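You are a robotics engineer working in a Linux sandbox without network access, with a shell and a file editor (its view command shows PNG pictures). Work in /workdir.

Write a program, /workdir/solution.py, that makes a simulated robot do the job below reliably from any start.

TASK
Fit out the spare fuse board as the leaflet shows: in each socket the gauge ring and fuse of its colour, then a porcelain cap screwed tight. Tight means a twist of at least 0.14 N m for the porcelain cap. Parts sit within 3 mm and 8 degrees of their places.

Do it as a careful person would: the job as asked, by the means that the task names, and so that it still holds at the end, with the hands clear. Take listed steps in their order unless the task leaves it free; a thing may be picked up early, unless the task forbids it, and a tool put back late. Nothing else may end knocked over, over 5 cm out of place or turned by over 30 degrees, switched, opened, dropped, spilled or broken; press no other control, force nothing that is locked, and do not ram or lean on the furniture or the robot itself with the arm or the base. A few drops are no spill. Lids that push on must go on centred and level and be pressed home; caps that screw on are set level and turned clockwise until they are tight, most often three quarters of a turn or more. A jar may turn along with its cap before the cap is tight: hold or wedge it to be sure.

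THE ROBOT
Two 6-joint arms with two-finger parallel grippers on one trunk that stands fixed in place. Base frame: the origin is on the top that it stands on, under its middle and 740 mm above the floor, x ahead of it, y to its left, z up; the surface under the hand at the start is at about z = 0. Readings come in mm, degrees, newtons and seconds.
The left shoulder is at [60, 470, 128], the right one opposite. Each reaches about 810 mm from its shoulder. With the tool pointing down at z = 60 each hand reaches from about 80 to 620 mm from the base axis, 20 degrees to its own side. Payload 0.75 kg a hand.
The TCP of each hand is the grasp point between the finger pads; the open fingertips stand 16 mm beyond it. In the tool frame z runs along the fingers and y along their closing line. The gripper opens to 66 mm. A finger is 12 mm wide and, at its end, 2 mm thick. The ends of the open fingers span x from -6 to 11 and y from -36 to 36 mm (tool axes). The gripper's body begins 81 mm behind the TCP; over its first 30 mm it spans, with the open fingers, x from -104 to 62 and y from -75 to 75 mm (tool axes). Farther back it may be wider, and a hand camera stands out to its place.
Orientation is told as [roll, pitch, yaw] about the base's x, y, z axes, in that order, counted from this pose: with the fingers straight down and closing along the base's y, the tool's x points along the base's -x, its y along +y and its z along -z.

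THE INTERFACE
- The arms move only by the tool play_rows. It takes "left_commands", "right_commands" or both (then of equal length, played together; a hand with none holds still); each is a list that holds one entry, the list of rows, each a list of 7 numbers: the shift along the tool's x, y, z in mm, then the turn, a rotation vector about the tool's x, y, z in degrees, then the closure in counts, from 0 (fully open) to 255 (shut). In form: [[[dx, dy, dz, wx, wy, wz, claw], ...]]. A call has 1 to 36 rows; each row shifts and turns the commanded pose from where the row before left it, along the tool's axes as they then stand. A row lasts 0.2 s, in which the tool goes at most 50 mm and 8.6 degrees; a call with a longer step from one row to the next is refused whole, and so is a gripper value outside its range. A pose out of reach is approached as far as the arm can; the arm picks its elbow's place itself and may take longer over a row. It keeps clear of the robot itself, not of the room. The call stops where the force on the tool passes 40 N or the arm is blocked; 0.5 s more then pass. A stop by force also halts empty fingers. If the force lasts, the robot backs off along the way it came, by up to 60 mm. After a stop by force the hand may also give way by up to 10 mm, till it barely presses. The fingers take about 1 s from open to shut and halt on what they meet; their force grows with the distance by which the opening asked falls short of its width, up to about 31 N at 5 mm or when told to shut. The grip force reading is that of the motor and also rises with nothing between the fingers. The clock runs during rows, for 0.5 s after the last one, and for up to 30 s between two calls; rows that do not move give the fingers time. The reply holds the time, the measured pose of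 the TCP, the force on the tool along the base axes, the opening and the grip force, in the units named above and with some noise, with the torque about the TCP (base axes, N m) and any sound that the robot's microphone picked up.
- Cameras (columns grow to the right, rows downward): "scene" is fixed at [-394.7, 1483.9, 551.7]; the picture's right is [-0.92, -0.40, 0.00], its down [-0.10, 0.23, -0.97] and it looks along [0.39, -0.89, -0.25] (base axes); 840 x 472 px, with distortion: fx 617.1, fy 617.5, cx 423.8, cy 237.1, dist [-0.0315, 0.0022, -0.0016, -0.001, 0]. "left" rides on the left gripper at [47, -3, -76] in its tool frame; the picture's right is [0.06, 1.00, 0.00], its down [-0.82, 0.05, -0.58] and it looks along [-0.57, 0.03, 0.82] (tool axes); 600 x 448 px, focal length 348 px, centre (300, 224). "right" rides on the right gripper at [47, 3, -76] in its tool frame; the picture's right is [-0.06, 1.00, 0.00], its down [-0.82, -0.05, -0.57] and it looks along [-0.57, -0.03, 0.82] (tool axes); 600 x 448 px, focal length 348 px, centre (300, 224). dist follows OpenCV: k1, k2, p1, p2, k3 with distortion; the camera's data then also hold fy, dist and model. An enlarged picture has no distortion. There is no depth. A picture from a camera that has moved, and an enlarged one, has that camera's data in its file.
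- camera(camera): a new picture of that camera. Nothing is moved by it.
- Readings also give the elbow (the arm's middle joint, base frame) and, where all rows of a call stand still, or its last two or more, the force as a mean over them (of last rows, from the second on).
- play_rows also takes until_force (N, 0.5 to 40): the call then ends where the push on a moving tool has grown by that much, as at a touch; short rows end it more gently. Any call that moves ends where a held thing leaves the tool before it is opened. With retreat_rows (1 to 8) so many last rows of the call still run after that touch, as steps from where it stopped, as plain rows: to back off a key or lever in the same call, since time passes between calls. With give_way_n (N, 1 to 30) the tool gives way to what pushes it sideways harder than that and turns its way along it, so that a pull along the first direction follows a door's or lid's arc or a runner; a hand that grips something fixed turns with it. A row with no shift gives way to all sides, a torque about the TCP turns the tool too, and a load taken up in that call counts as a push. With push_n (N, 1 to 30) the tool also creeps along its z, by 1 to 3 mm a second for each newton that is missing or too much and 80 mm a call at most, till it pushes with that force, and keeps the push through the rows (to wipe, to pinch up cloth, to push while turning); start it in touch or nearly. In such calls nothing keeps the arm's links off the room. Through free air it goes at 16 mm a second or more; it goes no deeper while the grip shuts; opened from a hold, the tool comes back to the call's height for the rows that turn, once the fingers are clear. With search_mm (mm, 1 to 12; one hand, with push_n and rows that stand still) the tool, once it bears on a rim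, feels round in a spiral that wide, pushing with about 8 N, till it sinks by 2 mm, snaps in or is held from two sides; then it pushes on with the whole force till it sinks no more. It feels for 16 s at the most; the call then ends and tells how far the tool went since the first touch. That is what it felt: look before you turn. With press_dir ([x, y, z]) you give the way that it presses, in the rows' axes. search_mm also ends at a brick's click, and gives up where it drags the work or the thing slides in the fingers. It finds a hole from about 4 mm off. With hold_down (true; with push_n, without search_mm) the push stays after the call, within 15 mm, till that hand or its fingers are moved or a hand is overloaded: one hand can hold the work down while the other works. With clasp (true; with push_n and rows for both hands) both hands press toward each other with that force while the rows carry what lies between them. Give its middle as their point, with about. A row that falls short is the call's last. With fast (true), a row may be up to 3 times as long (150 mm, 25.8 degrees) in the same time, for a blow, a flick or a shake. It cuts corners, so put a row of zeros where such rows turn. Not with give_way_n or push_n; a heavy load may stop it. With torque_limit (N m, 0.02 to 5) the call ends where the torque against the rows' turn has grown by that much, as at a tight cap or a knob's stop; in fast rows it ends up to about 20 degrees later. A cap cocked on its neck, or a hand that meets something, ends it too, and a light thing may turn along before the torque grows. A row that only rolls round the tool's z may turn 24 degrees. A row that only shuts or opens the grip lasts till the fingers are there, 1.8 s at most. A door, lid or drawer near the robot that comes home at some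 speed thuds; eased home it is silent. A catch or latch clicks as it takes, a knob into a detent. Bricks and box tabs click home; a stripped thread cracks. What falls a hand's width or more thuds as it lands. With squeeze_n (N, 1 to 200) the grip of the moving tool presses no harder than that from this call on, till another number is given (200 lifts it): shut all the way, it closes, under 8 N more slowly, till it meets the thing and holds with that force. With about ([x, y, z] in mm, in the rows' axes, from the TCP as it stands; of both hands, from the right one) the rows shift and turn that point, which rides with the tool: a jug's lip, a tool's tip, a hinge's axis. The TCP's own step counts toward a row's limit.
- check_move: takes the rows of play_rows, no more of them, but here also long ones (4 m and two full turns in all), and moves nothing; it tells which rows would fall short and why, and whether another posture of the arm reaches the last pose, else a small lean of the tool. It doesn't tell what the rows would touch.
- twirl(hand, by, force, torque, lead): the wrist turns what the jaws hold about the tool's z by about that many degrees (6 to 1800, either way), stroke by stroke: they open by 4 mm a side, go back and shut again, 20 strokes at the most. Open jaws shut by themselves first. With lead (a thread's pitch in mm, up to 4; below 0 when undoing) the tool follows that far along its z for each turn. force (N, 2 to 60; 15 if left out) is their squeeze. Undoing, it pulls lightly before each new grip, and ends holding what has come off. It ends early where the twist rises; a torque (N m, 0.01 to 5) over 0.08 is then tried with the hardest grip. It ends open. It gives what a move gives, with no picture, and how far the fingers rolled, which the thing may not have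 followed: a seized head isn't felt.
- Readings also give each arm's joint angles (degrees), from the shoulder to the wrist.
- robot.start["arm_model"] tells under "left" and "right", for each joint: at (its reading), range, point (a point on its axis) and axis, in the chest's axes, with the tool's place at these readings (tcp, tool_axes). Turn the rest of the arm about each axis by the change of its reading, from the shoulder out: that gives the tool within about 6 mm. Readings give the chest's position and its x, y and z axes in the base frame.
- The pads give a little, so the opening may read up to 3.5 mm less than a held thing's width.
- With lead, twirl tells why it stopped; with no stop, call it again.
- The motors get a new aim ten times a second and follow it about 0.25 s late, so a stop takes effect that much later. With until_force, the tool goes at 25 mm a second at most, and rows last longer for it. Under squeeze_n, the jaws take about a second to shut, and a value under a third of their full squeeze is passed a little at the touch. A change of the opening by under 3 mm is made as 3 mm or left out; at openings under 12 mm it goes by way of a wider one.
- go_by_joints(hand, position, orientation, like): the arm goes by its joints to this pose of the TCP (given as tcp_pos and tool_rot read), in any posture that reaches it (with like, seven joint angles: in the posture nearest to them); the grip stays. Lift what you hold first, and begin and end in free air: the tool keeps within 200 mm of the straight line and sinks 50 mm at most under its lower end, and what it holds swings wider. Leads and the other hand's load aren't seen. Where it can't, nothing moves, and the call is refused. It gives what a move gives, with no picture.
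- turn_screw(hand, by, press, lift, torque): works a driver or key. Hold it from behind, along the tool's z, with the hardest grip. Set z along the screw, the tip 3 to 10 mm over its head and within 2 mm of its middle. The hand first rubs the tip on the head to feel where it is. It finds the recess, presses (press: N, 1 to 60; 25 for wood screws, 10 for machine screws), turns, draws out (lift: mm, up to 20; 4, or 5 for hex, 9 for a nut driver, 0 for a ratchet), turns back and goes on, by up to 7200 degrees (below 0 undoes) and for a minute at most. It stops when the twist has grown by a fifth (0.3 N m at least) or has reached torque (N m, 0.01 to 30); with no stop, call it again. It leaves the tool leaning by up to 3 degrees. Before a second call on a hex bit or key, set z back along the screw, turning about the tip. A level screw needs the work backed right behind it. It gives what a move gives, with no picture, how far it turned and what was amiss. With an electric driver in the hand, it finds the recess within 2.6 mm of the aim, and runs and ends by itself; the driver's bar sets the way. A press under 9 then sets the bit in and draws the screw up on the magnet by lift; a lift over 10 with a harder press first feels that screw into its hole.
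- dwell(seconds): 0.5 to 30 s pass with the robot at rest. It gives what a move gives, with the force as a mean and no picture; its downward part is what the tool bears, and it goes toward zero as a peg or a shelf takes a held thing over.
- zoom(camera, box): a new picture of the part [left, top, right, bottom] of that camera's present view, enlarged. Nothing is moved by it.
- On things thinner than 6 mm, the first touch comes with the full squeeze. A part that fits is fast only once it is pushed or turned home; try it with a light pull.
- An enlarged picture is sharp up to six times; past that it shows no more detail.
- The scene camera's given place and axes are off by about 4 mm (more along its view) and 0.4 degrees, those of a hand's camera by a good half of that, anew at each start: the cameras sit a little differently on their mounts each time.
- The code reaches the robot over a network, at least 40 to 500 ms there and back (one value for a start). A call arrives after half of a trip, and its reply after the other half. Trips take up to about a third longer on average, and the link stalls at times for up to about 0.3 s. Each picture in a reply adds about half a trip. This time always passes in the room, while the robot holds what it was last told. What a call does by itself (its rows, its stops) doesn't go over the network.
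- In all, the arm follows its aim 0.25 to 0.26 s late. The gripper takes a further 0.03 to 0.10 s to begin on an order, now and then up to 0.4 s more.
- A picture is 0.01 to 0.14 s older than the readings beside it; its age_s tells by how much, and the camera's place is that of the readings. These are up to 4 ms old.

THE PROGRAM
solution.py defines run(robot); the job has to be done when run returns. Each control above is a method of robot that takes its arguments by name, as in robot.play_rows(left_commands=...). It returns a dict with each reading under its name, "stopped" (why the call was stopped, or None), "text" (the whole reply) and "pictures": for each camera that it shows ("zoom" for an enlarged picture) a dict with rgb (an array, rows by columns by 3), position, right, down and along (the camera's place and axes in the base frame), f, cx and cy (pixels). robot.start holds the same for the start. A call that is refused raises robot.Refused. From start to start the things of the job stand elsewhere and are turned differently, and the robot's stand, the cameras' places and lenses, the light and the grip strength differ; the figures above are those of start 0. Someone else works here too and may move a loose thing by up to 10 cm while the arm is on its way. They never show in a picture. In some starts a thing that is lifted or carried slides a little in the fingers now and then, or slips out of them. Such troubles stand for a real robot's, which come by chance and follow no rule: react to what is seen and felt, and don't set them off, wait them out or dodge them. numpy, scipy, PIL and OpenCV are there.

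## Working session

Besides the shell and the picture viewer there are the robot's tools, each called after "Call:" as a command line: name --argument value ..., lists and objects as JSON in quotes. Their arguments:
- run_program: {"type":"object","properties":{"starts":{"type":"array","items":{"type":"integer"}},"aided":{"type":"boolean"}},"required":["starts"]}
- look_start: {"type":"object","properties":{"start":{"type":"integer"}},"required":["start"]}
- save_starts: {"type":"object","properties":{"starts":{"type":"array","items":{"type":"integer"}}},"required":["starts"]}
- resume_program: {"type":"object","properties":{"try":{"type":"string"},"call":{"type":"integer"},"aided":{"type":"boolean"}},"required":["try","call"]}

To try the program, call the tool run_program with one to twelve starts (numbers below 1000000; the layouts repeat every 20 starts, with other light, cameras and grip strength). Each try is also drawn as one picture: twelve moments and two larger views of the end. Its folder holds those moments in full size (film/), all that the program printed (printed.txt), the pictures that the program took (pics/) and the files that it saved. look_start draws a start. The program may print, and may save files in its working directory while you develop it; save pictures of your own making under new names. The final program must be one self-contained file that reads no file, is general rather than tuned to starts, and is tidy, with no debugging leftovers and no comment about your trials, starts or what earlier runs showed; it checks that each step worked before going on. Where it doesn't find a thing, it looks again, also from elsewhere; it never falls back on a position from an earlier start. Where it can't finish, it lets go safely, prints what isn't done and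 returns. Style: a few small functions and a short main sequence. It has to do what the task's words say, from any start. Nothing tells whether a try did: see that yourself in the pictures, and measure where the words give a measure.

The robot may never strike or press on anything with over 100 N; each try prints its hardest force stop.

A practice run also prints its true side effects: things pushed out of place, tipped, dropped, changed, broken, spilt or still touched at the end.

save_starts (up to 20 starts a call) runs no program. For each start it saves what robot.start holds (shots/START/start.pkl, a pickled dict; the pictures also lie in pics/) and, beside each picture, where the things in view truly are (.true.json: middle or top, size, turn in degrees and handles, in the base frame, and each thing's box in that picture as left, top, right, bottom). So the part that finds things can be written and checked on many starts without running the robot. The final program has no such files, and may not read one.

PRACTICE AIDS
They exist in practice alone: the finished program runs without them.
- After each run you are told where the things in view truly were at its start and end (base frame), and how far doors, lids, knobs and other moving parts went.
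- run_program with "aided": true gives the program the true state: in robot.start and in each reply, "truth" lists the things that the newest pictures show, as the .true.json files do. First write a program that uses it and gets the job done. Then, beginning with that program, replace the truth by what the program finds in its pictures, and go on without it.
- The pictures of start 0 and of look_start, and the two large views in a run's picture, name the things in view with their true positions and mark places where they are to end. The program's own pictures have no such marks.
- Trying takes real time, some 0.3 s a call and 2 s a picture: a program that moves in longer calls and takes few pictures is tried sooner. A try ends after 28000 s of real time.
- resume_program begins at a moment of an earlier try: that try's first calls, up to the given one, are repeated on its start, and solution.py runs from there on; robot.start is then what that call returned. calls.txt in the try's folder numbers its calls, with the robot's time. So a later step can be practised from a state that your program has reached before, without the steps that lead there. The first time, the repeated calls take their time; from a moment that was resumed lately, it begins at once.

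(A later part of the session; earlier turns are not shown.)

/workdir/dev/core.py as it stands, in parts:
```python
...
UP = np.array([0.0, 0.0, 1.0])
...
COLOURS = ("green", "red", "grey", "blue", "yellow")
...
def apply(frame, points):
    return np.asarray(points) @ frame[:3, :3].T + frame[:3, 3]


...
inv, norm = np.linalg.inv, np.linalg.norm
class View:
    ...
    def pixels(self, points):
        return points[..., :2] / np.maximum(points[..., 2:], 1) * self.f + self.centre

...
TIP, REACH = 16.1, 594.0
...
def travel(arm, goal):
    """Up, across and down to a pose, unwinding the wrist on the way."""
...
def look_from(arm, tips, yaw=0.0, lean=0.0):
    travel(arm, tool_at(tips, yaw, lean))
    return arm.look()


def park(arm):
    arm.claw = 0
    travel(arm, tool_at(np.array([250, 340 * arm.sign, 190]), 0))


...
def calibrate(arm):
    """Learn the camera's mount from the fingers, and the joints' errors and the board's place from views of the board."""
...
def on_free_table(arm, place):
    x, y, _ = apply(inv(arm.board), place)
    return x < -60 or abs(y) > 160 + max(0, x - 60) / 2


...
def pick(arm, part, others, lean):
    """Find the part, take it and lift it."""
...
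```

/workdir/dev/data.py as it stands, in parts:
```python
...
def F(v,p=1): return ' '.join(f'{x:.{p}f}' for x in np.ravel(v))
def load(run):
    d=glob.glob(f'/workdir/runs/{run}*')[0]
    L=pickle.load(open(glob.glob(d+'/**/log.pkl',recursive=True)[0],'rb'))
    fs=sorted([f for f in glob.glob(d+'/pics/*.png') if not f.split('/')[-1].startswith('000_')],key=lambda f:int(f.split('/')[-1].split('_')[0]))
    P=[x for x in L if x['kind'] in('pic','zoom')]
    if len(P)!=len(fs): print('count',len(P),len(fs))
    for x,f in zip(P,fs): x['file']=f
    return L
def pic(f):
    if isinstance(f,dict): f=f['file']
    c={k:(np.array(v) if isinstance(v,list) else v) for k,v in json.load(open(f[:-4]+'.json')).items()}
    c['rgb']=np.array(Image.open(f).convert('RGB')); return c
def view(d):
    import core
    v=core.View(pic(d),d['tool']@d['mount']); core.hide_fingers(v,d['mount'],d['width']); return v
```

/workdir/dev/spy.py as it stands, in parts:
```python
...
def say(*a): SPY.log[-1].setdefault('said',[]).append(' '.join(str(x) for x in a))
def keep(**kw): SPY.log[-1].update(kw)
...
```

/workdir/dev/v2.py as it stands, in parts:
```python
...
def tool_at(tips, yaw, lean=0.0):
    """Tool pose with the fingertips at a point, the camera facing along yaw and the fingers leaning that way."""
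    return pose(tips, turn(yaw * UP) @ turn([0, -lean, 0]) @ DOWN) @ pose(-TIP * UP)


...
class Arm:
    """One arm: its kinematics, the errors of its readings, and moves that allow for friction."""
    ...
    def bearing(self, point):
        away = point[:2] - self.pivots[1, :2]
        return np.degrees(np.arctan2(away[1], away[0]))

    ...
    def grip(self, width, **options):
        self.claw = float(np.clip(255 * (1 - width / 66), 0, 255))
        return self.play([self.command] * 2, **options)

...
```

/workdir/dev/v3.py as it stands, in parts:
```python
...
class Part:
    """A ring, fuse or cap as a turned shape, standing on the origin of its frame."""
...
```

```bash
cd /workdir/dev && cat v3.py v4.py spy.py build.sh
```

```text
FINGER = np.array([(13.1, 15.8, TIP - 30), (7.4, 1.6, TIP), (7.4, 0, TIP), (-2.6, 0, TIP), (-14.9, 3.4, TIP - 34)])


def finger(width, side):
    """Corners of a finger's silhouette in the tool frame."""
    return (FINGER + [0, width / 2, 0]) * [1, side, 1]


def finger_outline(width):
    edges = np.vstack([np.c_[start + np.linspace(0.15, 0.85, count)[:, None] * (end - start), np.tile(unit(end - start) * side, (count, 1))]
                       for side in (-1, 1)
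                       for start, end, count in zip(finger(width, side), finger(width, side)[1:], (12, 3, 12, 12))])
    return edges[:, :3], edges[:, 3:], -np.ones(len(edges))


class Part:
    """A ring, fuse or cap as a turned shape, standing on the origin of its frame."""

    def __init__(self, kind, colour=None):
        self.kind, self.colour = kind, colour
        pin = 3 + COLOURS.index(colour) if colour else 0
        # Circles: radius, height, the side of them that shows (1 near, -1 far, 0 all), and where white lies (1 above).
        if kind == "ring":
            self.radius, self.height, self.wall, self.grip, self.seat, self.lean = 12.5, 14.0, (0, 14), 7, 28, 12
            self.circles = [(12.5, 14, 0, 0), (pin + 1.95, 14, 0, 0), (pin + 0.4, 12.5, -1, 0), (12.5, 0, 1, 0)]
        elif kind == "fuse":
            self.radius, self.height, self.wall, self.grip, self.seat, self.lean = 10.6, 49.0, (14, 43), 28, 28, 25
            self.circles = [(4.5, 49, 0, 0), (6, 48.8, 0, 0), (10.7, 40, 1, 1), (10.7, 21.5, 1, -1), (10.5, 14, 1, 0)]
        else:
            self.radius, self.height, self.wall, self.grip, self.seat, self.lean = 17.0, 38.0, (12, 34), 18, 44, 0
            self.circles = [(16.25, 38, 0, 0), (6.33, 38, 0, 0), (4.33, 36, 0, -1), (16.9, 12, 1, 0)]

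    def __str__(self):
        return f"{self.colour or 'porcelain'} {self.kind}"

    def outline(self, eye):
        edges = []
        for radius, height, side, sign in self.circles:
            points, tangents, out = circle(radius, height, 48 if radius > 9 else 24)
            facing = (out * unit(eye - points)).sum(1)
            edges.append(np.c_[points, tangents, np.full(len(points), sign)][side * facing >= 0.12 * side])
        bearing, half = np.arctan2(eye[1], eye[0]), np.arccos(min(1, self.radius / (norm(eye[:2]) + 1e-6)))
        for around in (bearing - half, bearing + half):
            edges.append([[self.radius * np.cos(around), self.radius * np.sin(around), height, *UP, 0]
                          for height in np.arange(self.wall[0] + 2, self.wall[1], 3)])
        edges = np.vstack(edges)
        return edges[:, :3], edges[:, 3:6], edges[:, 6]

    def hull(self, view, seen):
        points = np.vstack([circle(self.radius + 0.5, height, 16)[0] for height in (self.wall[0], self.height)])
        return cv2.convexHull(view.pixels(apply(seen, points)).astype(np.float32))[:, 0]

    def looks_right(self, view, seen, glare=False):
        """Whether the paint, and the hole or dot in the top, are this part's."""
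        def colours(radius, height, facing=-1.0):
            points, _, out = circle(radius, height, 24)
            return view.sample(view.rgb, view.pixels(apply(seen, points[out[:, :2] @ unit(eye[:2]) >= facing]))[None])

        eye = inv(seen)[:3, 3]
        top = colours(3 if self.kind == "fuse" else self.radius - 2.2, self.height)
        hole = np.median(colours(1.5, self.height - 1).max(2)) / (np.median(top.max(2)) + 1)
        if self.kind == "fuse":
            paints = [(200 * top / (np.float32(np.percentile(colours(8.5, 43), 70, axis=1)) + 1), 0.11),
                      (200 * colours(10.6, 30, 0.7) / (colours(10.6, 18, 0.7) + 1), 0.22)]
        else:
            paints = [(top, 0.22), (colours(self.radius, 9, 0.7), 0.35)]
        shares = {colour: max(likeness(paint, colour, pale).mean() for paint, pale in paints) for colour in HUES}
        colour = max(shares, key=shares.get) if max(shares.values()) > 0.3 else "grey"
        view.dbg2 = (max(shares.values()), hole, np.median(top[0], 0), paints, colour)  #D
        return (self.colour in (colour, None) or glare and colour == "grey") and (hole > 0.8 if self.kind == "fuse" else hole < 0.6)


def round_tops(view, part, near, reach, count):
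    """Places near a point where the picture shows circles like those on top of this part."""
    step = max(0.5, 1.2 * norm(view.frame[:3, 3] - near) / view.f)
    rgb, free, grid = plan(view, pose(near + part.height * UP), (reach + 20, reach + 20), step)
    slope = cv2.Sobel(np.sqrt(rgb), -1, 0, 1) + 1j * cv2.Sobel(np.sqrt(rgb), -1, 1, 0)
    way = (slope ** 2).sum(2) / ((np.abs(slope) ** 2).sum(2) + 8) * cv2.erode(free, np.ones((3, 3)))
    x, y = np.mgrid[-int(20 / step):int(20 / step) + 1, -int(20 / step):int(20 / step) + 1] * step
    rims = sum(np.exp(-((np.hypot(x, y) - radius) / 0.8) ** 2) / radius for radius, _, side, _ in part.circles if side == 0)
    kernel = rims / rims.sum() * np.exp(2j * np.arctan2(y, x))
    score = cv2.filter2D(way.real, -1, kernel.real) + cv2.filter2D(way.imag, -1, kernel.imag)
    peaks = (score == cv2.dilate(score, np.ones((11, 11)))) & (score > 0.15)
    return grid[peaks][np.argsort(-score[peaks])[:count]] - part.height * UP


def spot_part(view, part, near, reach):
    """Poses of upright parts of this sort near a point, the surest first."""
    found = []
    for place in round_tops(view, part, near, reach, 4 + int(reach / 20)):
        seen, hits = fit(view, part.outline, inv(view.frame) @ pose(place), [2, 2, 2, 0.2, 0.2, 0.01], (3, 2, 2, 2))
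        ok = part.looks_right(view, seen); view.cand.append((view.frame @ seen, hits, ok, view.dbg2))  #D
        if hits.sum() > 50 and hits.mean() > 0.58 and part.looks_right(view, seen):
            found.append((hits.sum(), view.frame @ seen))
    return [at for _, at in sorted(found, key=lambda item: -item[0])]


def hide_fingers(view, mount, width):
    for side in (-1, 1):
        corners = finger(width, side)
        corners = np.vstack([corners[0] + [0, side * 200, 0], corners, 2.1 * corners[-1] - 1.1 * corners[-2]])
        corners = np.vstack([corners, corners[-1] + [0, side * 200, 0]])
        view.hide(view.pixels(apply(inv(mount), corners)))
View.cand = []  #D


CLEAR = 112.0


def travel(arm, goal):
    """Up, across and down to a pose, unwinding the wrist on the way."""
    start, end = (raised(each, max(0, CLEAR - apply(each, TIP * UP)[2])) for each in (arm.tool, goal))
    way = [start] * int(start[2, 3] > arm.tool[2, 3] + 4)
    if abs(arm.q[5]) > 80:
        way.append(start @ inv(arm.forward(arm.q)) @ arm.forward(np.r_[arm.q[:5], 0]))
    arm.move(*way, *[end] * int(end[2, 3] > goal[2, 3] + 4), goal)


def look_from(arm, tips, yaw=0.0, lean=0.0):
    travel(arm, tool_at(tips, yaw, lean))
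    return arm.look()


def park(arm):
    arm.claw = 0
    travel(arm, tool_at(np.array([250, 340 * arm.sign, 190]), 0))


def see_board(view, near, reach, turned):
    """The board's pose in the camera, or None."""
    score, rough = spot_board(view, near, reach, range(-turned, turned + 1, 3))
    if score > 0.12:
        seen, hits = fit(view, board_outline, inv(view.frame) @ rough, [20, 20, 20, 5, 5, 5], (12, 8, 6, 4, 3, 2, 2))
        say("board", F(score, 2), hits.sum(), F(hits.mean(), 2))  #D
        if hits.sum() > 150 and hits.mean() > 0.6:
            return seen


def calibrate(arm):
    """Learn the camera's mount from the fingers, and the joints' errors and the board's place from views of the board."""
    sights = []

    def misfit(values):
        board = pose([*values[6:8], 0], turn(values[8] * UP))
        errors = [inv(board) @ arm.forward(q + values[:6]) @ arm.mount @ seen for q, seen in sights]
        return np.concatenate([values[:6] / 2] + [np.r_[error[:3, 3], 3 * angles(error[:3, :3])] for error in errors])

    def learn(view, near, reach, turned):
        seen = see_board(view, near, reach, turned)
        if seen is not None:
            sights.append((arm.q, seen))
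            values = least_squares(misfit, np.r_[arm.offset, (view.frame @ seen)[:2, 3], 0], loss="soft_l1", f_scale=2).x
            arm.offset, arm.board = values[:6], pose([*values[6:8], 0], turn(values[8] * UP))
            say("cal", F(values, 2), "|", F(misfit(values)[6:]))  #D

    view = View(arm.robot.start["pictures"][arm.side])
    arm.mount = inv(fit(view, lambda eye: finger_outline(arm.width), inv(arm.mount), [3, 3, 3, 0.1, 0.1, 0.1], (20, 14, 10, 6, 4, 3, 2, 1.5))[0])
    for x, y in ((330, 90), (260, 90), (400, 120), (330, 0), (260, 200)):
        if not sights:
            learn(look_from(arm, np.array([x, y * arm.sign, 200]), 0, -5), pose([380, 0, 0]), 160, 30)
    if not sights:
        raise Mishap("the board is not in sight")
    for x, y, z, yaw, lean in ((-60, 60, 140, 0, 0), (-170, 60, 150, 0, 15), (-130, 200, 170, -45, 10)):
        learn(look_from(arm, apply(arm.board, [x, y * arm.sign, z]), yaw * arm.sign, lean), arm.board, 40, 6)


def on_free_table(arm, place):
    x, y, _ = apply(inv(arm.board), place)
    return x < -60 or abs(y) > 160 + max(0, x - 60) / 2


def candidates(arm, part, others):
    """Places where the part may stand: those sighted so far, then new ones from a round of lookouts."""
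    lookouts = [np.array([x, y * arm.sign, 210]) for y in (340, 120, 520) for x in (240, 330, 420, 150) if (x, y) != (150, 520)]
    while True:
        known = [item for item in arm.sighted if item[0] == str(part)]
        if known:
            arm.sighted = [item for item in arm.sighted if item[0] != str(part) or norm(item[1] - known[0][1]) > 25]
            yield known[0][1]
        elif lookouts:
            view = look_from(arm, lookouts.pop(0))
            near = np.r_[view.frame[:2, 3] + [90, 0], 5]
            for other in {str(other): other for other in others}.values():
                arm.sighted += [(str(other), at[:3, 3]) for at in spot_part(view, other, near, 200) if on_free_table(arm, at[:3, 3])]
            say("sighted", *{f"{n[:3]}{n.split()[1][0]}({F(p[:2] / 10, 0)})" for n, p in arm.sighted})  #D
        else:
            return


def measure(arm, part, near, reach, glare=False):
    """Exact place of a part that stands near a point, or None."""
    view = arm.look()
    for place in round_tops(view, part, near, reach, 3):
        seen, hits = fit(view, part.outline, inv(view.frame) @ pose(place), [6, 6, 6, 0.5, 0.5, 0.01], (6, 4, 3, 2, 2))
        say("measure", part, F((view.frame @ seen)[:3, 3]), hits.sum(), F(hits.mean(), 2), part.looks_right(view, seen))  #D
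        if hits.sum() > 50 and hits.mean() > 0.55 and part.looks_right(view, seen, glare):
            return (view.frame @ seen)[:3, 3]


def pick(arm, part, others, lean):
    """Find the part, take it and lift it."""
    arm.claw = 0
    for place in candidates(arm, part, others):
        yaw = arm.bearing(place) if place[0] < arm.board[0, 3] else 0
        travel(arm, tool_at(place + (part.height + 45) * UP, yaw, lean))
        place = measure(arm, part, place, 15)
        if place is None:
            continue
        arm.claw = 255 * (1 - (2 * part.radius + 16) / 66)
        arm.move(tool_at(place + (part.height + 10) * UP, yaw, lean), speed=15)
        place = measure(arm, part, place, 5, glare=True)
        if place is None:
            continue
        arm.descend(TIP * UP, place + part.grip * UP)
        held = inv(arm.tool) @ pose(place, turn(yaw * UP))
        arm.grip(0, squeeze_n=200)
        say("gripped", F(arm.width), F(held[:3, 3]))  #D
        held[1, 3] = 0
        if abs(arm.width - 2 * part.radius + 1) > 3:
            raise Mishap(f"the {part} is not in the grip")
        arm.move(raised(arm.tool, 25), speed=10)
        return held
    raise Mishap(f"the {part} is not in sight")


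def check_hold(arm, part, held):
    """A new picture, and the part's pose in the hand as that shows it."""
    view = arm.look()
    seen, hits = fit(view, part.outline, inv(arm.mount) @ held, [2, 0.5, 2, 0.5, 3, 0.01], (10, 6, 4, 3, 2, 2))
    d = inv(held) @ arm.mount @ seen; say("held", F(arm.width), hits.sum(), F(hits.mean(), 2), "d", F(d[:3, 3]), "r", F(angles(d[:3, :3])))  #D
    if arm.width < 2 * part.radius - 5:
        raise Mishap(f"the {part} slipped out")
    view.hide(part.hull(view, seen))
    return view, arm.mount @ seen


def hover(arm, part, held, place):
    """Carry the part till its foot is at a point of the board's frame, and take a look."""
    yaw = arm.bearing(apply(arm.board, place)) if arm.lean_for(apply(arm.board, [*place[:2], CLEAR])) else 0
    travel(arm, pose(apply(arm.board, place), turn(yaw * UP)) @ inv(held))
    return check_hold(arm, part, held)


def sight_socket(arm, view, index):
    place = socket_place(index)
    seen, hits = fit(view, board_outline, inv(view.frame) @ arm.board, [4, 4, 4, 0.5, 0.5, 1], (12, 8, 6, 4, 3, 2, 2))
    d = inv(arm.board @ pose(place)) @ view.frame @ seen @ pose(place); say("aim", hits.sum(), F(hits.mean(), 2), "d", F(d[:3, 3]), "r", F(angles(d[:3, :3])))  #D
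    arm.board = pose(apply(view.frame @ seen, place) - apply(arm.board, place)) @ arm.board
    return apply(arm.board, place)


def let_go(arm, part):
    arm.grip(2 * part.radius + 14)
    arm.move(raised(arm.tool, part.height - part.grip + 12), speed=10)


def set_down(arm, part, held):
    """Stand the part on the table before the board; gives its place in the board's frame."""
    place = np.array([-140, apply(inv(arm.board), [arm.board[0, 3] - 140, 0, 0])[1], 0])
    held = hover(arm, part, held, place + 14 * UP)[1]
    arm.descend(held[:3, 3], (arm.tool @ held)[:3, 3] * [1, 1, 0] - 2 * UP, 6)
    let_go(arm, part)
    return place


def insert(arm, part, held, index):
    over, mouth, end = {"ring": (68, 54, 48), "fuse": (62, 42, 29), "cap": (88, 77, 50)}[part.kind]
    for _ in range(4):
        view, held = hover(arm, part, held, socket_place(index, over))
        top = sight_socket(arm, view, index)
        end = max(end, SOCKET_TOP + 1 - apply(inv(held), TIP * UP)[2])
        if end + arm.descend(held[:3, 3], top + (end - SOCKET_TOP) * UP, mouth - end) < {"ring": 51, "fuse": 36, "cap": 57}[part.kind]:
            break
    if part.kind == "cap":
        screw(arm, held)
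    let_go(arm, part)
    look_from(arm, top + (part.seat + part.height - 30 + 12 * (part.kind == "ring")) * UP); keep(check=(part.kind, index))  #D


def screw(arm, held):
    """Turn the cap clockwise about its own axis, stroke by stroke, till it resists; gives the twist reached."""
    foot = (arm.tool @ held)[:3, 3] - 2 * UP
    bearing = arm.bearing(foot)

    def turned(angle, sunk=0.0):
        return pose(foot - sunk * UP, turn((bearing + angle) * UP)) @ inv(held)

    def stroke(start, end, lead, **options):
        steps = np.linspace(start, end, int(abs(end - start) / 30) + 2)[1:]
        return arm.move(*[turned(angle, lead * (start - angle) / 360) for angle in steps], ease=False, **options)

    span = next((angle for angle in range(40, 150, 5) if max(arm.stretch(turned(side * angle)) for side in (-1, 1)) > REACH - 4), 150)
    start, total = angles((arm.tool @ inv(turned(0)))[:3, :3])[2], 0
    while total < 1500 and not stroke(start, -span, 3.6, torque_limit=0.2)["stopped"]:
        total, start = total + start + span, span
        say("stroke", F(total, 0), F((arm.tool @ held)[:3, 3] - foot))  #D
        arm.grip(46)
        stroke(-span, span, 0)
        arm.grip(0, squeeze_n=24)
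    twists = [0]
    while len(twists) < 8 and max(twists) < 0.3:
        twists.append(arm.play([arm.command @ held @ pose(axes=turn(-2 * UP)) @ inv(held)])[arm.side + "_torque"][2])
    say("tight", F(total + start - angles((arm.tool @ inv(turned(0)))[:3, :3])[2], 0), span, F(twists, 2))  #D
    return max(twists)


def fit_part(arms, part, index, others):
    arm, other = arms[::-1] if part.kind == "cap" else arms
    lean, other_lean = (each.lean_for(apply(each.board, socket_place(index, CLEAR))) for each in (arm, other))
    say("=====", part, index, lean, other_lean)  #D
    if abs(other.tool[1, 3]) < 300:
        park(other)
    if lean > max(part.lean, other_lean):
        place = set_down(arm, part, pick(arm, part, others, 0))
        park(arm)
        arm, lean = other, other_lean
        arm.sighted.insert(0, (str(part), apply(arm.board, place)))
    insert(arm, part, pick(arm, part, others, lean), index)


def run(robot):
    arms = Arm(robot, "left"), Arm(robot, "right")
    park(arms[0])
    for arm in arms[::-1]:
        calibrate(arm)
        park(arm)
    jobs = [(Part(kind, None if kind == "cap" else COLOURS[index]), index) for kind in ("ring", "fuse", "cap") for index in (0, 1, 4, 3, 2)]
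    for number, (part, index) in enumerate(jobs):
        try:
            fit_part(arms, part, index, [job[0] for job in jobs[number:]])
        except Mishap as e:
            say("MISHAP", e); print(e)
            for arm in arms: park(arm)
    for arm in arms:
        park(arm)


import pickle, time
ARMS=[]; _init=Arm.__init__
def _i(s,*a): _init(s,*a); ARMS.append(s)
Arm.__init__=_i
class Spy:
    def __init__(s,robot): s.r=robot; s.start=robot.start; s.Refused=robot.Refused; s.log=[]; s.add('start',{},robot.start); s.t=time.time()
    def add(s,name,kw,r):
        d={k:v for k,v in r.items() if k not in('pictures','left','right','scene','zoom')}
        d.update(kind={'camera':'pic','play_rows':'play'}.get(name,name),kw=kw,n=len(s.log),state={a.side:{k:(list(v) if k=='sighted' else v) for k,v in vars(a).items() if k in('command','lag','offset','mount','told_mount','board','claw','sighted')} for a in ARMS}); s.log.append(d)
    def __getattr__(s,name):
        def f(**kw):
            r=getattr(s.r,name)(**kw); s.add(name,kw,r); s.truth=r.get('truth'); return r
        return f
    def dump(s): pickle.dump(s.log,open('log.pkl','wb'))
_run=run
def run(robot):
    global SPY
    SPY=Spy(robot)
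    try: _run(SPY)
    finally: SPY.dump()
def F(v,p=1): return ' '.join(f'{x:.{p}f}' for x in np.ravel(v))
def say(*a): SPY.log[-1].setdefault('said',[]).append(' '.join(str(x) for x in a))
def keep(**kw): SPY.log[-1].update(kw)
def trace(view): SPY.log[-1].setdefault('fits',[]).append((view.dbg[0].astype('f2'),view.dbg[2]))
cd /workdir/dev; cat v1.py v2.py v3.py v4.py > core.py; cat core.py $1 spy.py > ../solution.py; python3 -c "import ast;ast.parse(open('../solution.py').read())"
```

```bash
cd /workdir/dev && cat data.py said.py tr.py ov.py mont.py a15.py; ls .. ; ls ../tries 2>/dev/null | tail -20; nproc
```

```text
import pickle,glob,json,numpy as np,sys
from PIL import Image
sys.path.insert(0,'/workdir/dev')
np.set_printoptions(precision=2,suppress=True,linewidth=200)
def F(v,p=1): return ' '.join(f'{x:.{p}f}' for x in np.ravel(v))
def load(run):
    d=glob.glob(f'/workdir/runs/{run}*')[0]
    L=pickle.load(open(glob.glob(d+'/**/log.pkl',recursive=True)[0],'rb'))
    fs=sorted([f for f in glob.glob(d+'/pics/*.png') if not f.split('/')[-1].startswith('000_')],key=lambda f:int(f.split('/')[-1].split('_')[0]))
    P=[x for x in L if x['kind'] in('pic','zoom')]
    if len(P)!=len(fs): print('count',len(P),len(fs))
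    for x,f in zip(P,fs): x['file']=f
    return L
def pic(f):
    if isinstance(f,dict): f=f['file']
    c={k:(np.array(v) if isinstance(v,list) else v) for k,v in json.load(open(f[:-4]+'.json')).items()}
    c['rgb']=np.array(Image.open(f).convert('RGB')); return c
def view(d):
    import core
    v=core.View(pic(d),d['tool']@d['mount']); core.hide_fingers(v,d['mount'],d['width']); return v
from data import *
L=load(sys.argv[1]); a,b=(int(sys.argv[2]),int(sys.argv[3])) if len(sys.argv)>2 else (0,99999)
for d in L[a:b]:
    if d['stopped']: print(d['n'],'STOP',d['stopped'])
    for s in d.get('said',[]): print(d['n'],s)
# tr.py RUN a b : per call motion
from data import *
L=load(sys.argv[1])
for d in L[int(sys.argv[2]):int(sys.argv[3])]:
    if d['kind'] in('pic','zoom'): print(d['n'],d['kind'],*d.get('said',[])[:1]); continue
    s=d['kw'].get('hand') or ('left' if 'left_commands' in d['kw'] else 'right'); r=np.array(d['kw'].get(s+'_commands',[[[0]*7]])[0])
    print(d['n'],d['kind'],s[0],len(r),'cmd',F(r[:,:6].sum(0)),'| at',F(d[s+'_tcp_pos']),'|',F(d[s+'_tool_rot']),'| f',F(d[s+'_ft_force'],0),'tz',d[s+'_torque'][2],'w',d[s+'_grip_width'],d['stopped'] or '')
# ov.py RUN ncols width n1 n2 ... : overlay fits on pictures
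from data import *
import cv2
L=load(sys.argv[1]); nc,w=int(sys.argv[2]),int(sys.argv[3]); ims=[]
for n in sys.argv[4:]:
    raw=n.endswith('r'); d=L[int(n.rstrip('r'))]; im=pic(d)['rgb'][:300]; s=w/600; im=cv2.resize(im,None,fx=s,fy=s,interpolation=cv2.INTER_CUBIC)
    for P,H in ([] if raw else d.get('fits',[])[-4:]):
        for p,k in zip(P.astype(float),H): cv2.circle(im,tuple(int(x) for x in ((p+.5)*s-.5).round()),1,(0,255,0) if k else (255,0,255),-1)
    cv2.putText(im,n,(3,14),0,.5,(0,255,255),2); ims.append(im)
while len(ims)%nc: ims.append(ims[0]*0)
Image.fromarray(np.vstack([np.hstack(ims[i:i+nc]) for i in range(0,len(ims),nc)])).save('m.png')
import sys,glob
from PIL import Image, ImageDraw
def mont(files,out,nc=3,w=600,label=True):
    ims=[Image.open(f).convert('RGB') for f in files]
    h=max(int(im.size[1]*w/im.size[0]) for im in ims); h=min(h,w)
    M=Image.new('RGB',(w*nc,h*((len(ims)-1)//nc+1)))
    for i,im in enumerate(ims):
        s=min(w/im.size[0],h/im.size[1]); im=im.resize((int(im.size[0]*s),int(im.size[1]*s)),Image.LANCZOS)
        if label: ImageDraw.Draw(im).text((3,3),files[i].split('/')[-1],fill=(255,0,255))
        M.paste(im,((i%nc)*w,(i//nc)*h))
    M.save(out)
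if __name__=='__main__':
    mont(sys.argv[3:],'/workdir/dev/m.png',int(sys.argv[1]),int(sys.argv[2]))
from data import *
from core import *
import core,types
from a4 import tboard
order=['green','red','grey','blue','yellow']; rows=[]; res=[]; FH=[]
for s in range(20):
    st=pickle.load(open(f'../shots/{s}/start.pkl','rb')); tr=json.load(open(f'../shots/{s}/pics/000_scene.true.json'))['things']; B=tboard(tr)
    for cam in('left','right'):
        a=Arm(types.SimpleNamespace(start=st),cam); v=View(st['pictures'][cam])
        S,h=fit(v,lambda e:finger_outline(66),inv(a.mount),[3,3,3,.1,.1,.1],(20,14,10,6,4,3,2,1.5)); FH.append(h.mean()); a.mount=inv(S); v.frame=a.tool@a.mount; hide_fingers(v,a.mount,66)
        sc,B1=spot_board(v,pose([380,0,0]),130,range(-21,22,3))
        if sc>.3:
            S,h=fit(v,board_outline,inv(v.frame)@B1,[20,20,20,5,5,5],(8,6,4,3,2,1.5)); v.frame=B@inv(S)
            X,T,_=board_outline(inv(S)[:3,3]); u=v.pixels(apply(S,X)); k=v.sees(u)&(X[:,2]==27.7); X,T,u=X[k],T[k],u[k]; n=unit(v.pixels(apply(S,X+.1*T))-u)[:,::-1]*[-1,1]; o,g=find_edges(v,u,n,np.ones(len(u)),3)
            out=np.cross(T,UP); e=inv(S)[:3,3]-X; res+=list(np.c_[(out*e).sum(1)/e[:,2],o*apply(S,X)[:,2]/v.f][g>6])
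        for kind,nm in(('ring','gauge ring'),('fuse','fuse cartridge'),('cap','porcelain cap')):
            T=[t for t in tr if t['name']==nm]
            for i,c in enumerate(order if kind!='cap' else [None]):
                part=Part(kind,c); v.cand=[]; spot_part(v,part,np.array([*(v.frame[:2,3]+[100,0]),6]),220)
                TT=T if kind=='cap' else [T[i]]; got=set()
                for W,h,ok,dbg in v.cand:
                    d=[norm(W[:2,3]-t['centre'][:2]) for t in TT]; true=min(d)<(9 if sc>.3 else 25)
                    if true: got.add(int(np.argmin(d)))
                    if true or (ok and h.mean()>.4 and h.sum()>35): rows.append((kind,true,ok,h.mean(),h.sum(),s,cam,c,F(W[:3,3],0),F(dbg[:2],2),F(dbg[2],0)))
                for j,t in enumerate(TT):
                    if j not in got and v.sees(v.pixels(apply(inv(v.frame),circle(part.radius,0,8)[0]+[*t['centre'][:2],t['foot_top_z'][1]]))).all(): print('missed',s,cam,kind,c)
print('finger hits',F(sorted(FH)[:8],2)); res=np.array(res)
for a,b in((-2,-.5),(-.5,-.2),(-.2,.1),(.1,.3),(.3,.5),(.5,2)): k=(res[:,0]>a)&(res[:,0]<b); print('plinth',a,b,k.sum(),F(np.percentile(res[k,1],[25,50,75]),2))
for kind in('ring','fuse','cap'):
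    T=sorted([r for r in rows if r[0]==kind and r[1]],key=lambda r:(r[2],r[3])); print(kind,len(T),'median',F(np.median([r[3] for r in T]),2))
    for r in T[:7]: print('  T',r[2],F(r[3],2),*r[4:])
    for r in sorted([r for r in rows if r[0]==kind and not r[1]],key=lambda r:-r[3])[:5]: print('  F',F(r[3],2),*r[4:])
dev
pics
runs
shots
solution.py
start0
2
```

View /workdir/start0/pics/000_scene.png

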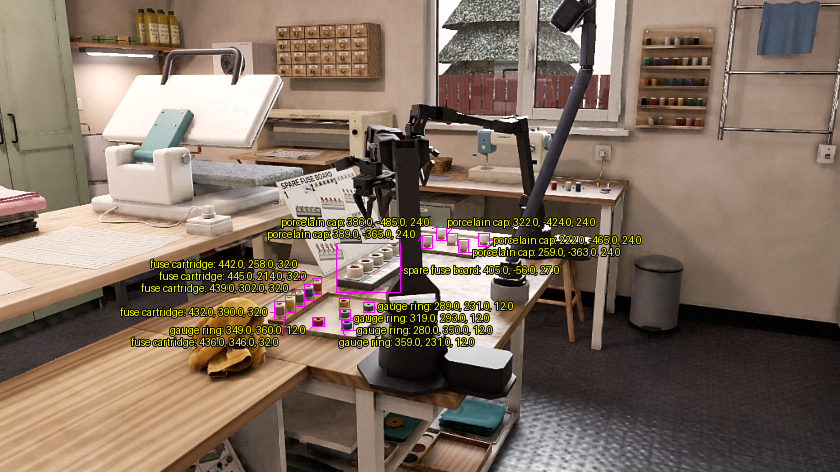

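```bash
cd /workdir/dev && python3 said.py 015_start5 | grep -v sighted | sed -n '/porcelain cap/,$p' | head -70; ls ../runs/015_start5*; ls ../runs | tr '\n' ' '
```

```text
438 ===== porcelain cap 0 23 0
443 measure porcelain cap 403.5 -342.3 4.7 99 0.83 True
445 measure porcelain cap 403.5 -342.1 3.6 104 0.86 True
450 descend 5 0.0 -0.1 0.4 0.0
451 gripped 32.8 0.1 0.2 34.5
452 STOP stopped in row 7 (right hand): the held thing left the tool; the commanded pose is now the measured one
454 held 0.0 1 0.03 d -0.3 0.0 -0.3 r -0.0 -0.3 -0.0
454 MISHAP the porcelain cap slipped out
456 ===== porcelain cap 1 11 7
458 measure porcelain cap 336.8 -400.2 5.2 101 0.86 True
460 measure porcelain cap 336.6 -400.1 3.9 108 0.89 True
466 descend 6 0.2 0.5 -2.0 0.0
467 gripped 32.4 0.4 -0.4 32.1
470 held 32.4 86 0.92 d 0.1 0.0 -0.1 r 0.2 0.4 -0.0
479 descend 9 0.9 2.2 0.6 7.9
485 moving 1.0
486 measure porcelain cap 283.2 9.9 0.6 116 0.94 True
488 moving 0.9
489 measure porcelain cap 283.5 10.0 -0.0 116 0.93 True
495 descend 6 0.1 0.2 0.4 0.0
496 gripped 32.6 2.1 -0.1 34.4
499 moving 1.0
500 held 32.5 89 0.92 d 0.3 0.3 -0.1 r 0.3 -0.1 0.0
500 aim 92 0.88 d -0.4 0.8 0.8 r 0.2 0.3 -0.0
516 descend 16 0.9 0.5 1.6 12.9
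518 stroke 70 0.6 0.9 0.3
522 stroke 210 -0.3 -0.7 -3.5
526 stroke 350 -1.2 -0.7 -4.4
530 stroke 490 -1.1 -0.5 -5.2
534 stroke 630 -0.9 -0.3 -5.7
538 stroke 770 -1.0 -0.8 -5.9
542 STOP stopped in row 7 (left hand): the torque grew by the amount asked; the commanded pose is now the measured one
548 tight 824 70 0.00 0.00 0.28 0.26 0.25 0.29 0.37
552 ===== porcelain cap 4 0 51
555 measure porcelain cap 231.9 -490.9 5.6 100 0.83 True
557 measure porcelain cap 232.0 -491.1 4.5 108 0.89 True
563 descend 6 -0.7 -0.5 -0.1 0.0
564 gripped 33.0 -0.8 0.5 34.0
567 held 32.8 12 0.13 d 0.0 -0.0 -0.8 r 0.1 1.7 -0.0
567 aim 70 0.53 d 0.9 1.6 0.4 r -0.0 0.3 0.7
583 descend 16 3.1 -0.3 11.4 8.3
586 held 32.4 25 0.27 d -2.2 0.4 1.3 r -0.1 3.0 0.0
586 aim 25 0.18 d -2.5 -1.3 0.6 r 0.0 -0.2 -0.1
598 descend 12 1.3 0.5 10.9 7.6
601 held 32.3 22 0.23 d -1.0 0.3 -1.7 r -0.1 2.2 -0.0
601 aim 64 0.48 d -5.8 -0.4 -0.3 r 0.2 0.4 -1.1
623 descend 22 1.6 0.8 8.0 10.0
626 held 32.5 10 0.10 d -0.4 0.0 0.2 r 0.0 0.1 -0.0
626 aim 31 0.24 d -3.6 -1.9 0.4 r 0.0 0.1 -0.4
630 descend 4 1.2 1.0 34.9 7.6
632 stroke 112 0.4 -0.7 -0.4
638 stroke 412 0.4 -1.5 -1.7
644 stroke 712 -0.9 -1.1 -3.4
650 stroke 1012 -0.4 -0.8 -3.7
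656 stroke 1312 0.2 -1.0 -3.7
662 stroke 1612 -0.8 -1.0 -4.3
673 tight 1625 150 0.00 0.05 0.03 0.04 0.09 0.10 0.05 0.06
678 ===== porcelain cap 3 0 35
680 measure porcelain cap 228.9 -390.8 5.5 92 0.77 True
682 measure porcelain cap 229.0 -391.0 5.1 91 0.75 True
687 descend 5 0.1 -0.1 0.2 0.0
688 gripped 33.4 0.1 0.2 34.3
691 held 33.4 53 0.57 d 2.2 -0.0 1.8 r -0.1 -3.4 0.0
691 aim 111 0.50 d -2.5 1.3 -0.4 r 0.2 0.4 -2.9
710 descend 19 0.5 -0.1 2.3 9.9
712 stroke 106 -1.1 0.8 0.5
718 stroke 406 -1.6 -0.6 -1.1
724 stroke 706 -1.9 0.5 0.3
729 STOP stopped in row 14 (right hand): the torque grew by the amount asked; the commanded pose is now the measured one
732 tight 800 150 0.00 0.12 0.26 0.31
calls.txt
film
film.png
log.pkl
pics
printed.txt
solution.py
002_start5 003_start0 004_start2 005_start2 006_start2 007_start3 008_start2 009_start2 010_start3 011_start3 012_start0 012_start2 013_start2 014_start2 015_start0 015_start1 015_start4 015_start5 015_start6 015_start7 015_start8 015_start9 
```

```bash
cd /workdir/dev && python3 - <<'E'
from data import *
tr=json.load(open('../shots/0/pics/000_scene.true.json'))['things']
for t in tr:
    if t['name'] not in('gauge ring','fuse cartridge'): print(t)
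for r,n in (('015_start4',None),('015_start5',None),('015_start8',None)):
    L=load(r); k=[d['n'] for d in L if d['stopped'] and 'left the' in d['stopped']]
    for n in k:
        for d in L[n-2:n+1]:
            s='left' if 'left_commands' in d['kw'] else 'right'; print(r,d['n'],d['time'],len(d['kw'][s+'_commands'][0]),F(d[s+'_tcp_pos']),d[s+'_grip_width'],(d['stopped'] or '')[:20])
L=load('015_start8'); print([t for t in L[394]['truth'] if 'cap' in t['name']][:2] if isinstance(L[394]['truth'],list) else L[394]['truth'].keys())
E
cat > t8.py <<'E'


def run(robot):
    arms = Arm(robot, "left"), Arm(robot, "right")
    rng = np.random.default_rng(int(abs(robot.start["left_tcp_pos"][0]) * 10))
    park(arms[0])
    for arm in arms[::-1]:
        calibrate(arm)
        parts = [Part("cap")] * 3 if arm.side == "right" else [Part(k, str(c)) for k in ("ring", "fuse") for c in rng.choice(COLOURS, 2, replace=False)]
        for i, part in enumerate(parts):
            try:
                held = pick(arm, part, parts, 0)
                place = (arm.tool @ held)[:3, 3] * [1, 1, 0]
                if i == 1: place = np.array([200, 60 * arm.sign, 0.])
                if i == 2 and part.kind == "fuse": place = place - [45, 0, 0]
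                travel(arm, tool_at(place + rng.uniform(60, 100) * UP, arm.bearing(place), rng.uniform(15, 35)))
                arm.grip(66); keep(drop=(str(part), place))
                look_from(arm, place + [-20, 0, 210]); keep(look=str(part))
                name = {"ring": "gauge ring", "fuse": "fuse cartridge", "cap": "porcelain cap"}[part.kind]
                start = [t["centre"] for t in robot.start["truth"] if t["name"] == name]
                now = [np.array(t["centre"], float) for t in robot.truth if t["name"] == name and min(norm(np.subtract(t["centre"], s)) for s in start) > 2]
                if now:
                    at = min(now, key=lambda c: norm(c - place)) * [1, 1, 0]
                    if 200 < norm((at - arm.pivots[1])[:2]) < 560 and on_free_table(arm, at):
                        for z, yaw in ((112, 0), (85, 50), (60, -30)):
                            look_from(arm, at + z * UP, arm.bearing(at) * (at[0] < 330) + yaw * (at[0] < 330)); keep(look=str(part))
            except Mishap as e:
                say("MISHAP", e)
        for x, y in ((240, 340), (330, 340), (240, 120)):
            look_from(arm, np.array([x, y * arm.sign, 210.])); keep(look="all")
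        park(arm)
E
sh build.sh t8.py
```

```text
{'name': 'spare fuse board', 'centre': [405.0, -56.0, 27.0], 'size': [320.0, 110.0, 54.0], 'yaw': -89.0, 'tilt': 0, 'foot_top_z': [0.0, 54.0], 'box': [336, 243, 400, 292]}
{'name': 'porcelain cap', 'centre': [259.0, -363.0, 24.0], 'size': [34.0, 34.0, 38.0], 'yaw': -91.0, 'tilt': 0, 'foot_top_z': [5.0, 43.0], 'box': [458, 239, 468, 252]}
{'name': 'porcelain cap', 'centre': [222.0, -465.0, 24.0], 'size': [34.0, 34.0, 38.0], 'yaw': -82.0, 'tilt': 0, 'foot_top_z': [5.0, 43.0], 'box': [478, 233, 489, 246]}
{'name': 'porcelain cap', 'centre': [322.0, -424.0, 24.0], 'size': [34.0, 34.0, 38.0], 'yaw': -91.0, 'tilt': 0, 'foot_top_z': [5.0, 43.0], 'box': [447, 233, 457, 245]}
{'name': 'porcelain cap', 'centre': [389.0, -365.0, 24.0], 'size': [34.0, 34.0, 38.0], 'yaw': -91.0, 'tilt': 0, 'foot_top_z': [5.0, 43.0], 'box': [422, 235, 432, 248]}
{'name': 'porcelain cap', 'centre': [386.0, -485.0, 24.0], 'size': [34.0, 34.0, 38.0], 'yaw': -91.0, 'tilt': 0, 'foot_top_z': [5.0, 43.0], 'box': [436, 227, 446, 240]}
015_start4 417 661.0 2 425.6 -272.0 38.0 33.4 
015_start4 418 663.4 7 424.5 -272.8 60.5 33.4 
015_start4 419 666.2 28 415.1 -258.2 130.9 0.0 stopped in row 8 (ri
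015_start5 450 607.6 1 400.7 -336.2 42.3 49.7 
015_start5 451 609.0 2 400.5 -336.3 41.4 32.8 
015_start5 452 611.7 7 397.3 -335.5 67.8 0.0 stopped in row 7 (ri
015_start8 358 526.1 2 253.4 8.4 35.9 32.8 
015_start8 359 528.5 8 253.2 8.9 59.2 32.8 
015_start8 360 530.7 21 253.3 10.6 132.1 0.0 stopped in row 6 (le
[{'name': 'porcelain cap', 'centre': [136.0, -259.0, 19.0], 'size': [34.0, 34.0, 38.0], 'yaw': -40.0, 'tilt': 0, 'foot_top_z': [0.0, 38.0]}, {'name': 'porcelain cap', 'centre': [178.0, -341.0, 19.0], 'size': [34.0, 34.0, 38.0], 'yaw': -46.0, 'tilt': 0, 'foot_top_z': [0.0, 38.0]}]
```

Call:
run_program --starts '[1,3,4,8]' --aided true

```text
start 1: the program ran to its end; ended at 348 s after 201 calls; force stops 0; side effects: none; picture: runs/016_start1/film.png
truly, at the start (base frame, mm): spare fuse board middle [408.0, -52.0, 27.0], turned -78.0 degrees; gauge ring middle [304.0, 220.0, 12.0], turned -82.0 degrees; fuse cartridge middle [449.0, 301.0, 32.0], turned -82.0 degrees; gauge ring middle [356.0, 354.0, 12.0], turned -82.0 degrees; fuse cartridge middle [461.0, 214.0, 32.0], turned -82.0 degrees; gauge ring middle [330.0, 285.0, 12.0], turned -82.0 degrees; fuse cartridge middle [437.0, 388.0, 32.0], turned -82.0 degrees; gauge ring middle [287.0, 339.0, 12.0], turned -82.0 degrees; fuse cartridge middle [455.0, 257.0, 32.0], turned -82.0 degrees; gauge ring middle [374.0, 225.0, 12.0], turned -82.0 degrees; fuse cartridge middle [443.0, 344.0, 32.0], turned -82.0 degrees; porcelain cap middle [285.0, -385.0, 24.0], turned 70.0 degrees; porcelain cap middle [105.0, -267.0, 19.0], turned 59.0 degrees; porcelain cap middle [360.0, -382.0, 24.0], turned -90.0 degrees; porcelain cap middle [425.0, -322.0, 24.0], turned -90.0 degrees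; porcelain cap middle [425.0, -442.0, 24.0], turned -90.0 degrees
truly, at the end (base frame, mm): spare fuse board middle [408.0, -52.0, 27.0], turned -78.0 degrees; gauge ring middle [303.0, 220.0, 12.0], turned -82.0 degrees; fuse cartridge middle [448.0, 301.0, 32.0], turned -82.0 degrees; gauge ring middle [352.0, 351.0, 12.0], turned -84.0 degrees; fuse cartridge middle [461.0, 214.0, 32.0], turned -82.0 degrees; gauge ring middle [329.0, 285.0, 12.0], turned -82.0 degrees; fuse cartridge middle [384.0, 464.0, 11.0], turned -146.0 degrees; gauge ring middle [304.0, 328.0, 18.0], turned -123.0 degrees; fuse cartridge middle [454.0, 258.0, 32.0], turned -82.0 degrees; gauge ring middle [205.0, 71.0, 7.0], turned -129.0 degrees; fuse cartridge middle [387.0, 370.0, 16.0], turned 42.0 degrees; porcelain cap middle [214.0, 19.0, 19.0], turned -152.0 degrees; porcelain cap middle [105.0, -267.0, 19.0], turned 59.0 degrees; porcelain cap middle [432.0, -361.0, 24.0], turned -62.0 degrees; porcelain cap middle [425.0, -322.0, 24.0], turned -90.0 degrees; porcelain cap middle [416.0, -480.0, 28.0], turned 69.0 degrees

start 3: the program ran to its end; ended at 342 s after 212 calls; force stops 0; side effects: none; picture: runs/016_start3/film.png
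truly, at the start (base frame, mm): spare fuse board middle [406.0, 52.0, 27.0], turned -97.0 degrees; gauge ring middle [301.0, 328.0, 12.0], turned -90.0 degrees; fuse cartridge middle [456.0, 388.0, 32.0], turned -90.0 degrees; gauge ring middle [371.0, 453.0, 12.0], turned -90.0 degrees; fuse cartridge middle [456.0, 300.0, 32.0], turned -90.0 degrees; gauge ring middle [336.0, 388.0, 12.0], turned -90.0 degrees; fuse cartridge middle [456.0, 476.0, 32.0], turned -90.0 degrees; gauge ring middle [301.0, 448.0, 12.0], turned -90.0 degrees; fuse cartridge middle [456.0, 344.0, 32.0], turned -90.0 degrees; gauge ring middle [371.0, 323.0, 12.0], turned -90.0 degrees; fuse cartridge middle [456.0, 432.0, 32.0], turned -90.0 degrees; porcelain cap middle [103.0, -314.0, 19.0], turned -13.0 degrees; porcelain cap middle [295.0, -342.0, 24.0], turned -90.0 degrees; porcelain cap middle [360.0, -282.0, 24.0], turned -90.0 degrees; porcelain cap middle [425.0, -222.0, 24.0], turned -90.0 degrees; porcelain cap middle [425.0, -342.0, 24.0], turned -90.0 degrees
truly, at the end (base frame, mm): spare fuse board middle [406.0, 52.0, 27.0], turned -97.0 degrees; gauge ring middle [300.0, 328.0, 12.0], turned -90.0 degrees; fuse cartridge middle [382.0, 398.0, 16.0], turned -108.0 degrees; gauge ring middle [370.0, 453.0, 12.0], turned -90.0 degrees; fuse cartridge middle [455.0, 300.0, 32.0], turned -90.0 degrees; gauge ring middle [260.0, -75.0, 7.0], turned -168.0 degrees; fuse cartridge middle [455.0, 476.0, 32.0], turned -90.0 degrees; gauge ring middle [300.0, 448.0, 12.0], turned -90.0 degrees; fuse cartridge middle [416.0, 314.0, 15.0], turned 35.0 degrees; gauge ring middle [373.0, 322.0, 12.0], turned -96.0 degrees; fuse cartridge middle [455.0, 432.0, 32.0], turned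 -90.0 degrees; porcelain cap middle [302.0, -338.0, 24.0], turned -89.0 degrees; porcelain cap middle [365.0, -276.0, 24.0], turned -91.0 degrees; porcelain cap middle [425.0, -222.0, 24.0], turned -90.0 degrees; porcelain cap middle [223.0, -61.0, 19.0], turned -19.0 degrees; porcelain cap tray middle [385.0, -282.0, 7.0], turned -90.0 degrees

start 4: the program ran to its end; ended at 360 s after 209 calls; force stops 0; side effects: none; picture: runs/016_start4/film.png
truly, at the start (base frame, mm): spare fuse board middle [408.0, -8.0, 27.0], turned -97.0 degrees; gauge ring middle [285.0, 248.0, 12.0], turned -90.0 degrees; fuse cartridge middle [440.0, 308.0, 32.0], turned -90.0 degrees; gauge ring middle [355.0, 373.0, 12.0], turned -90.0 degrees; fuse cartridge middle [440.0, 220.0, 32.0], turned -90.0 degrees; gauge ring middle [320.0, 308.0, 12.0], turned -90.0 degrees; fuse cartridge middle [440.0, 396.0, 32.0], turned -90.0 degrees; gauge ring middle [285.0, 368.0, 12.0], turned -90.0 degrees; fuse cartridge middle [440.0, 264.0, 32.0], turned -90.0 degrees; gauge ring middle [355.0, 243.0, 12.0], turned -90.0 degrees; fuse cartridge middle [440.0, 352.0, 32.0], turned -90.0 degrees; porcelain cap middle [264.0, -333.0, 24.0], turned -17.0 degrees; porcelain cap middle [258.0, -407.0, 24.0], turned -79.0 degrees; porcelain cap middle [360.0, -332.0, 24.0], turned -90.0 degrees; porcelain cap middle [425.0, -272.0, 24.0], turned -90.0 degrees; porcelain cap middle [425.0, -392.0, 24.0], turned -90.0 degrees
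truly, at the end (base frame, mm): spare fuse board middle [408.0, -8.0, 27.0], turned -97.0 degrees; gauge ring middle [198.0, 1.0, 7.0], turned 126.0 degrees; fuse cartridge middle [440.0, 308.0, 32.0], turned -90.0 degrees; gauge ring middle [355.0, 373.0, 12.0], turned -90.0 degrees; fuse cartridge middle [440.0, 220.0, 32.0], turned -90.0 degrees; gauge ring middle [321.0, 308.0, 12.0], turned -91.0 degrees; fuse cartridge middle [440.0, 396.0, 32.0], turned -90.0 degrees; gauge ring middle [289.0, 325.0, 12.0], turned -87.0 degrees; fuse cartridge middle [406.0, 257.0, 22.0], turned -70.0 degrees; gauge ring middle [355.0, 243.0, 12.0], turned -90.0 degrees; fuse cartridge middle [371.0, 338.0, 16.0], turned -63.0 degrees; porcelain cap middle [264.0, -333.0, 24.0], turned -17.0 degrees; porcelain cap middle [256.0, -407.0, 24.0], turned -85.0 degrees; porcelain cap middle [360.0, -332.0, 24.0], turned -90.0 degrees; porcelain cap middle [495.0, -247.0, 24.0], turned -91.0 degrees; porcelain cap middle [198.0, -87.0, 17.0], turned -27.0 degrees

start 8: the program ran to its end; ended at 316 s after 198 calls; force stops 0; side effects: none; picture: runs/016_start8/film.png
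truly, at the start (base frame, mm): spare fuse board middle [375.0, 38.0, 27.0], turned -90.0 degrees; gauge ring middle [285.0, 298.0, 12.0], turned -90.0 degrees; fuse cartridge middle [440.0, 358.0, 32.0], turned -90.0 degrees; gauge ring middle [355.0, 423.0, 12.0], turned -90.0 degrees; fuse cartridge middle [440.0, 270.0, 32.0], turned -90.0 degrees; gauge ring middle [320.0, 358.0, 12.0], turned -90.0 degrees; fuse cartridge middle [440.0, 446.0, 32.0], turned -90.0 degrees; gauge ring middle [285.0, 418.0, 12.0], turned -90.0 degrees; fuse cartridge middle [440.0, 314.0, 32.0], turned -90.0 degrees; gauge ring middle [355.0, 293.0, 12.0], turned -90.0 degrees; fuse cartridge middle [440.0, 402.0, 32.0], turned -90.0 degrees; porcelain cap middle [136.0, -259.0, 19.0], turned -40.0 degrees; porcelain cap middle [178.0, -341.0, 19.0], turned -46.0 degrees; porcelain cap middle [360.0, -282.0, 24.0], turned -90.0 degrees; porcelain cap middle [425.0, -222.0, 24.0], turned -90.0 degrees; porcelain cap middle [425.0, -342.0, 24.0], turned -90.0 degrees
truly, at the end (base frame, mm): spare fuse board middle [375.0, 38.0, 27.0], turned -90.0 degrees; gauge ring middle [205.0, 22.0, 7.0], turned -120.0 degrees; fuse cartridge middle [355.0, 388.0, 16.0], turned 111.0 degrees; gauge ring middle [354.0, 423.0, 12.0], turned -90.0 degrees; fuse cartridge middle [440.0, 270.0, 32.0], turned -90.0 degrees; gauge ring middle [320.0, 358.0, 12.0], turned -90.0 degrees; fuse cartridge middle [369.0, 450.0, 16.0], turned -104.0 degrees; gauge ring middle [291.0, 417.0, 12.0], turned -79.0 degrees; fuse cartridge middle [440.0, 314.0, 32.0], turned -90.0 degrees; gauge ring middle [355.0, 293.0, 12.0], turned -90.0 degrees; fuse cartridge middle [440.0, 402.0, 32.0], turned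 -90.0 degrees; porcelain cap middle [136.0, -259.0, 19.0], turned -40.0 degrees; porcelain cap middle [398.0, -268.0, 22.0], turned -53.0 degrees; porcelain cap middle [482.0, -276.0, 22.0], turned 14.0 degrees; porcelain cap tray middle [385.0, -282.0, 7.0], turned -90.0 degrees; fuse tray middle [385.0, 358.0, 11.0], turned -90.0 degrees
```

```bash
cd /workdir/dev && python3 - <<'E'
from data import *
from core import *
ims=[]
for s in (1,3,4,8):
    L=load(f'016_start{s}'); last=None
    for d in L:
        if 'look' in d and d['look']!='all' and 120<d['tool'][2,3]<140:
            v=view(d); c=apply(d['tool'],TIP*UP); t=min([t for t in d['truth'] if d['look'].split()[1] in t['name'] and 'tray' not in t['name']],key=lambda t:norm(t['centre'][:2]-c[:2]))
            u=v.pixels(apply(inv(v.frame),np.array(t['centre']))).astype(int); im=np.pad(pic(d)['rgb'],((90,90),(90,90),(0,0)))[u[1]:u[1]+180,u[0]:u[0]+180].copy()
            cv2.putText(im,f"{s}:{d['n']} t{t['tilt']}",(2,172),0,.45,(0,255,255),1); ims.append(im)
print(len(ims))
while len(ims)%7: ims.append(ims[0]*0)
Image.fromarray(np.vstack([np.hstack(ims[i:i+7]) for i in range(0,len(ims),7)])).save('m.png')
print([t for d in L for t in (d.get('truth') or []) if 'tray' in t['name']][:1])
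E
```

```text
27
[]
```

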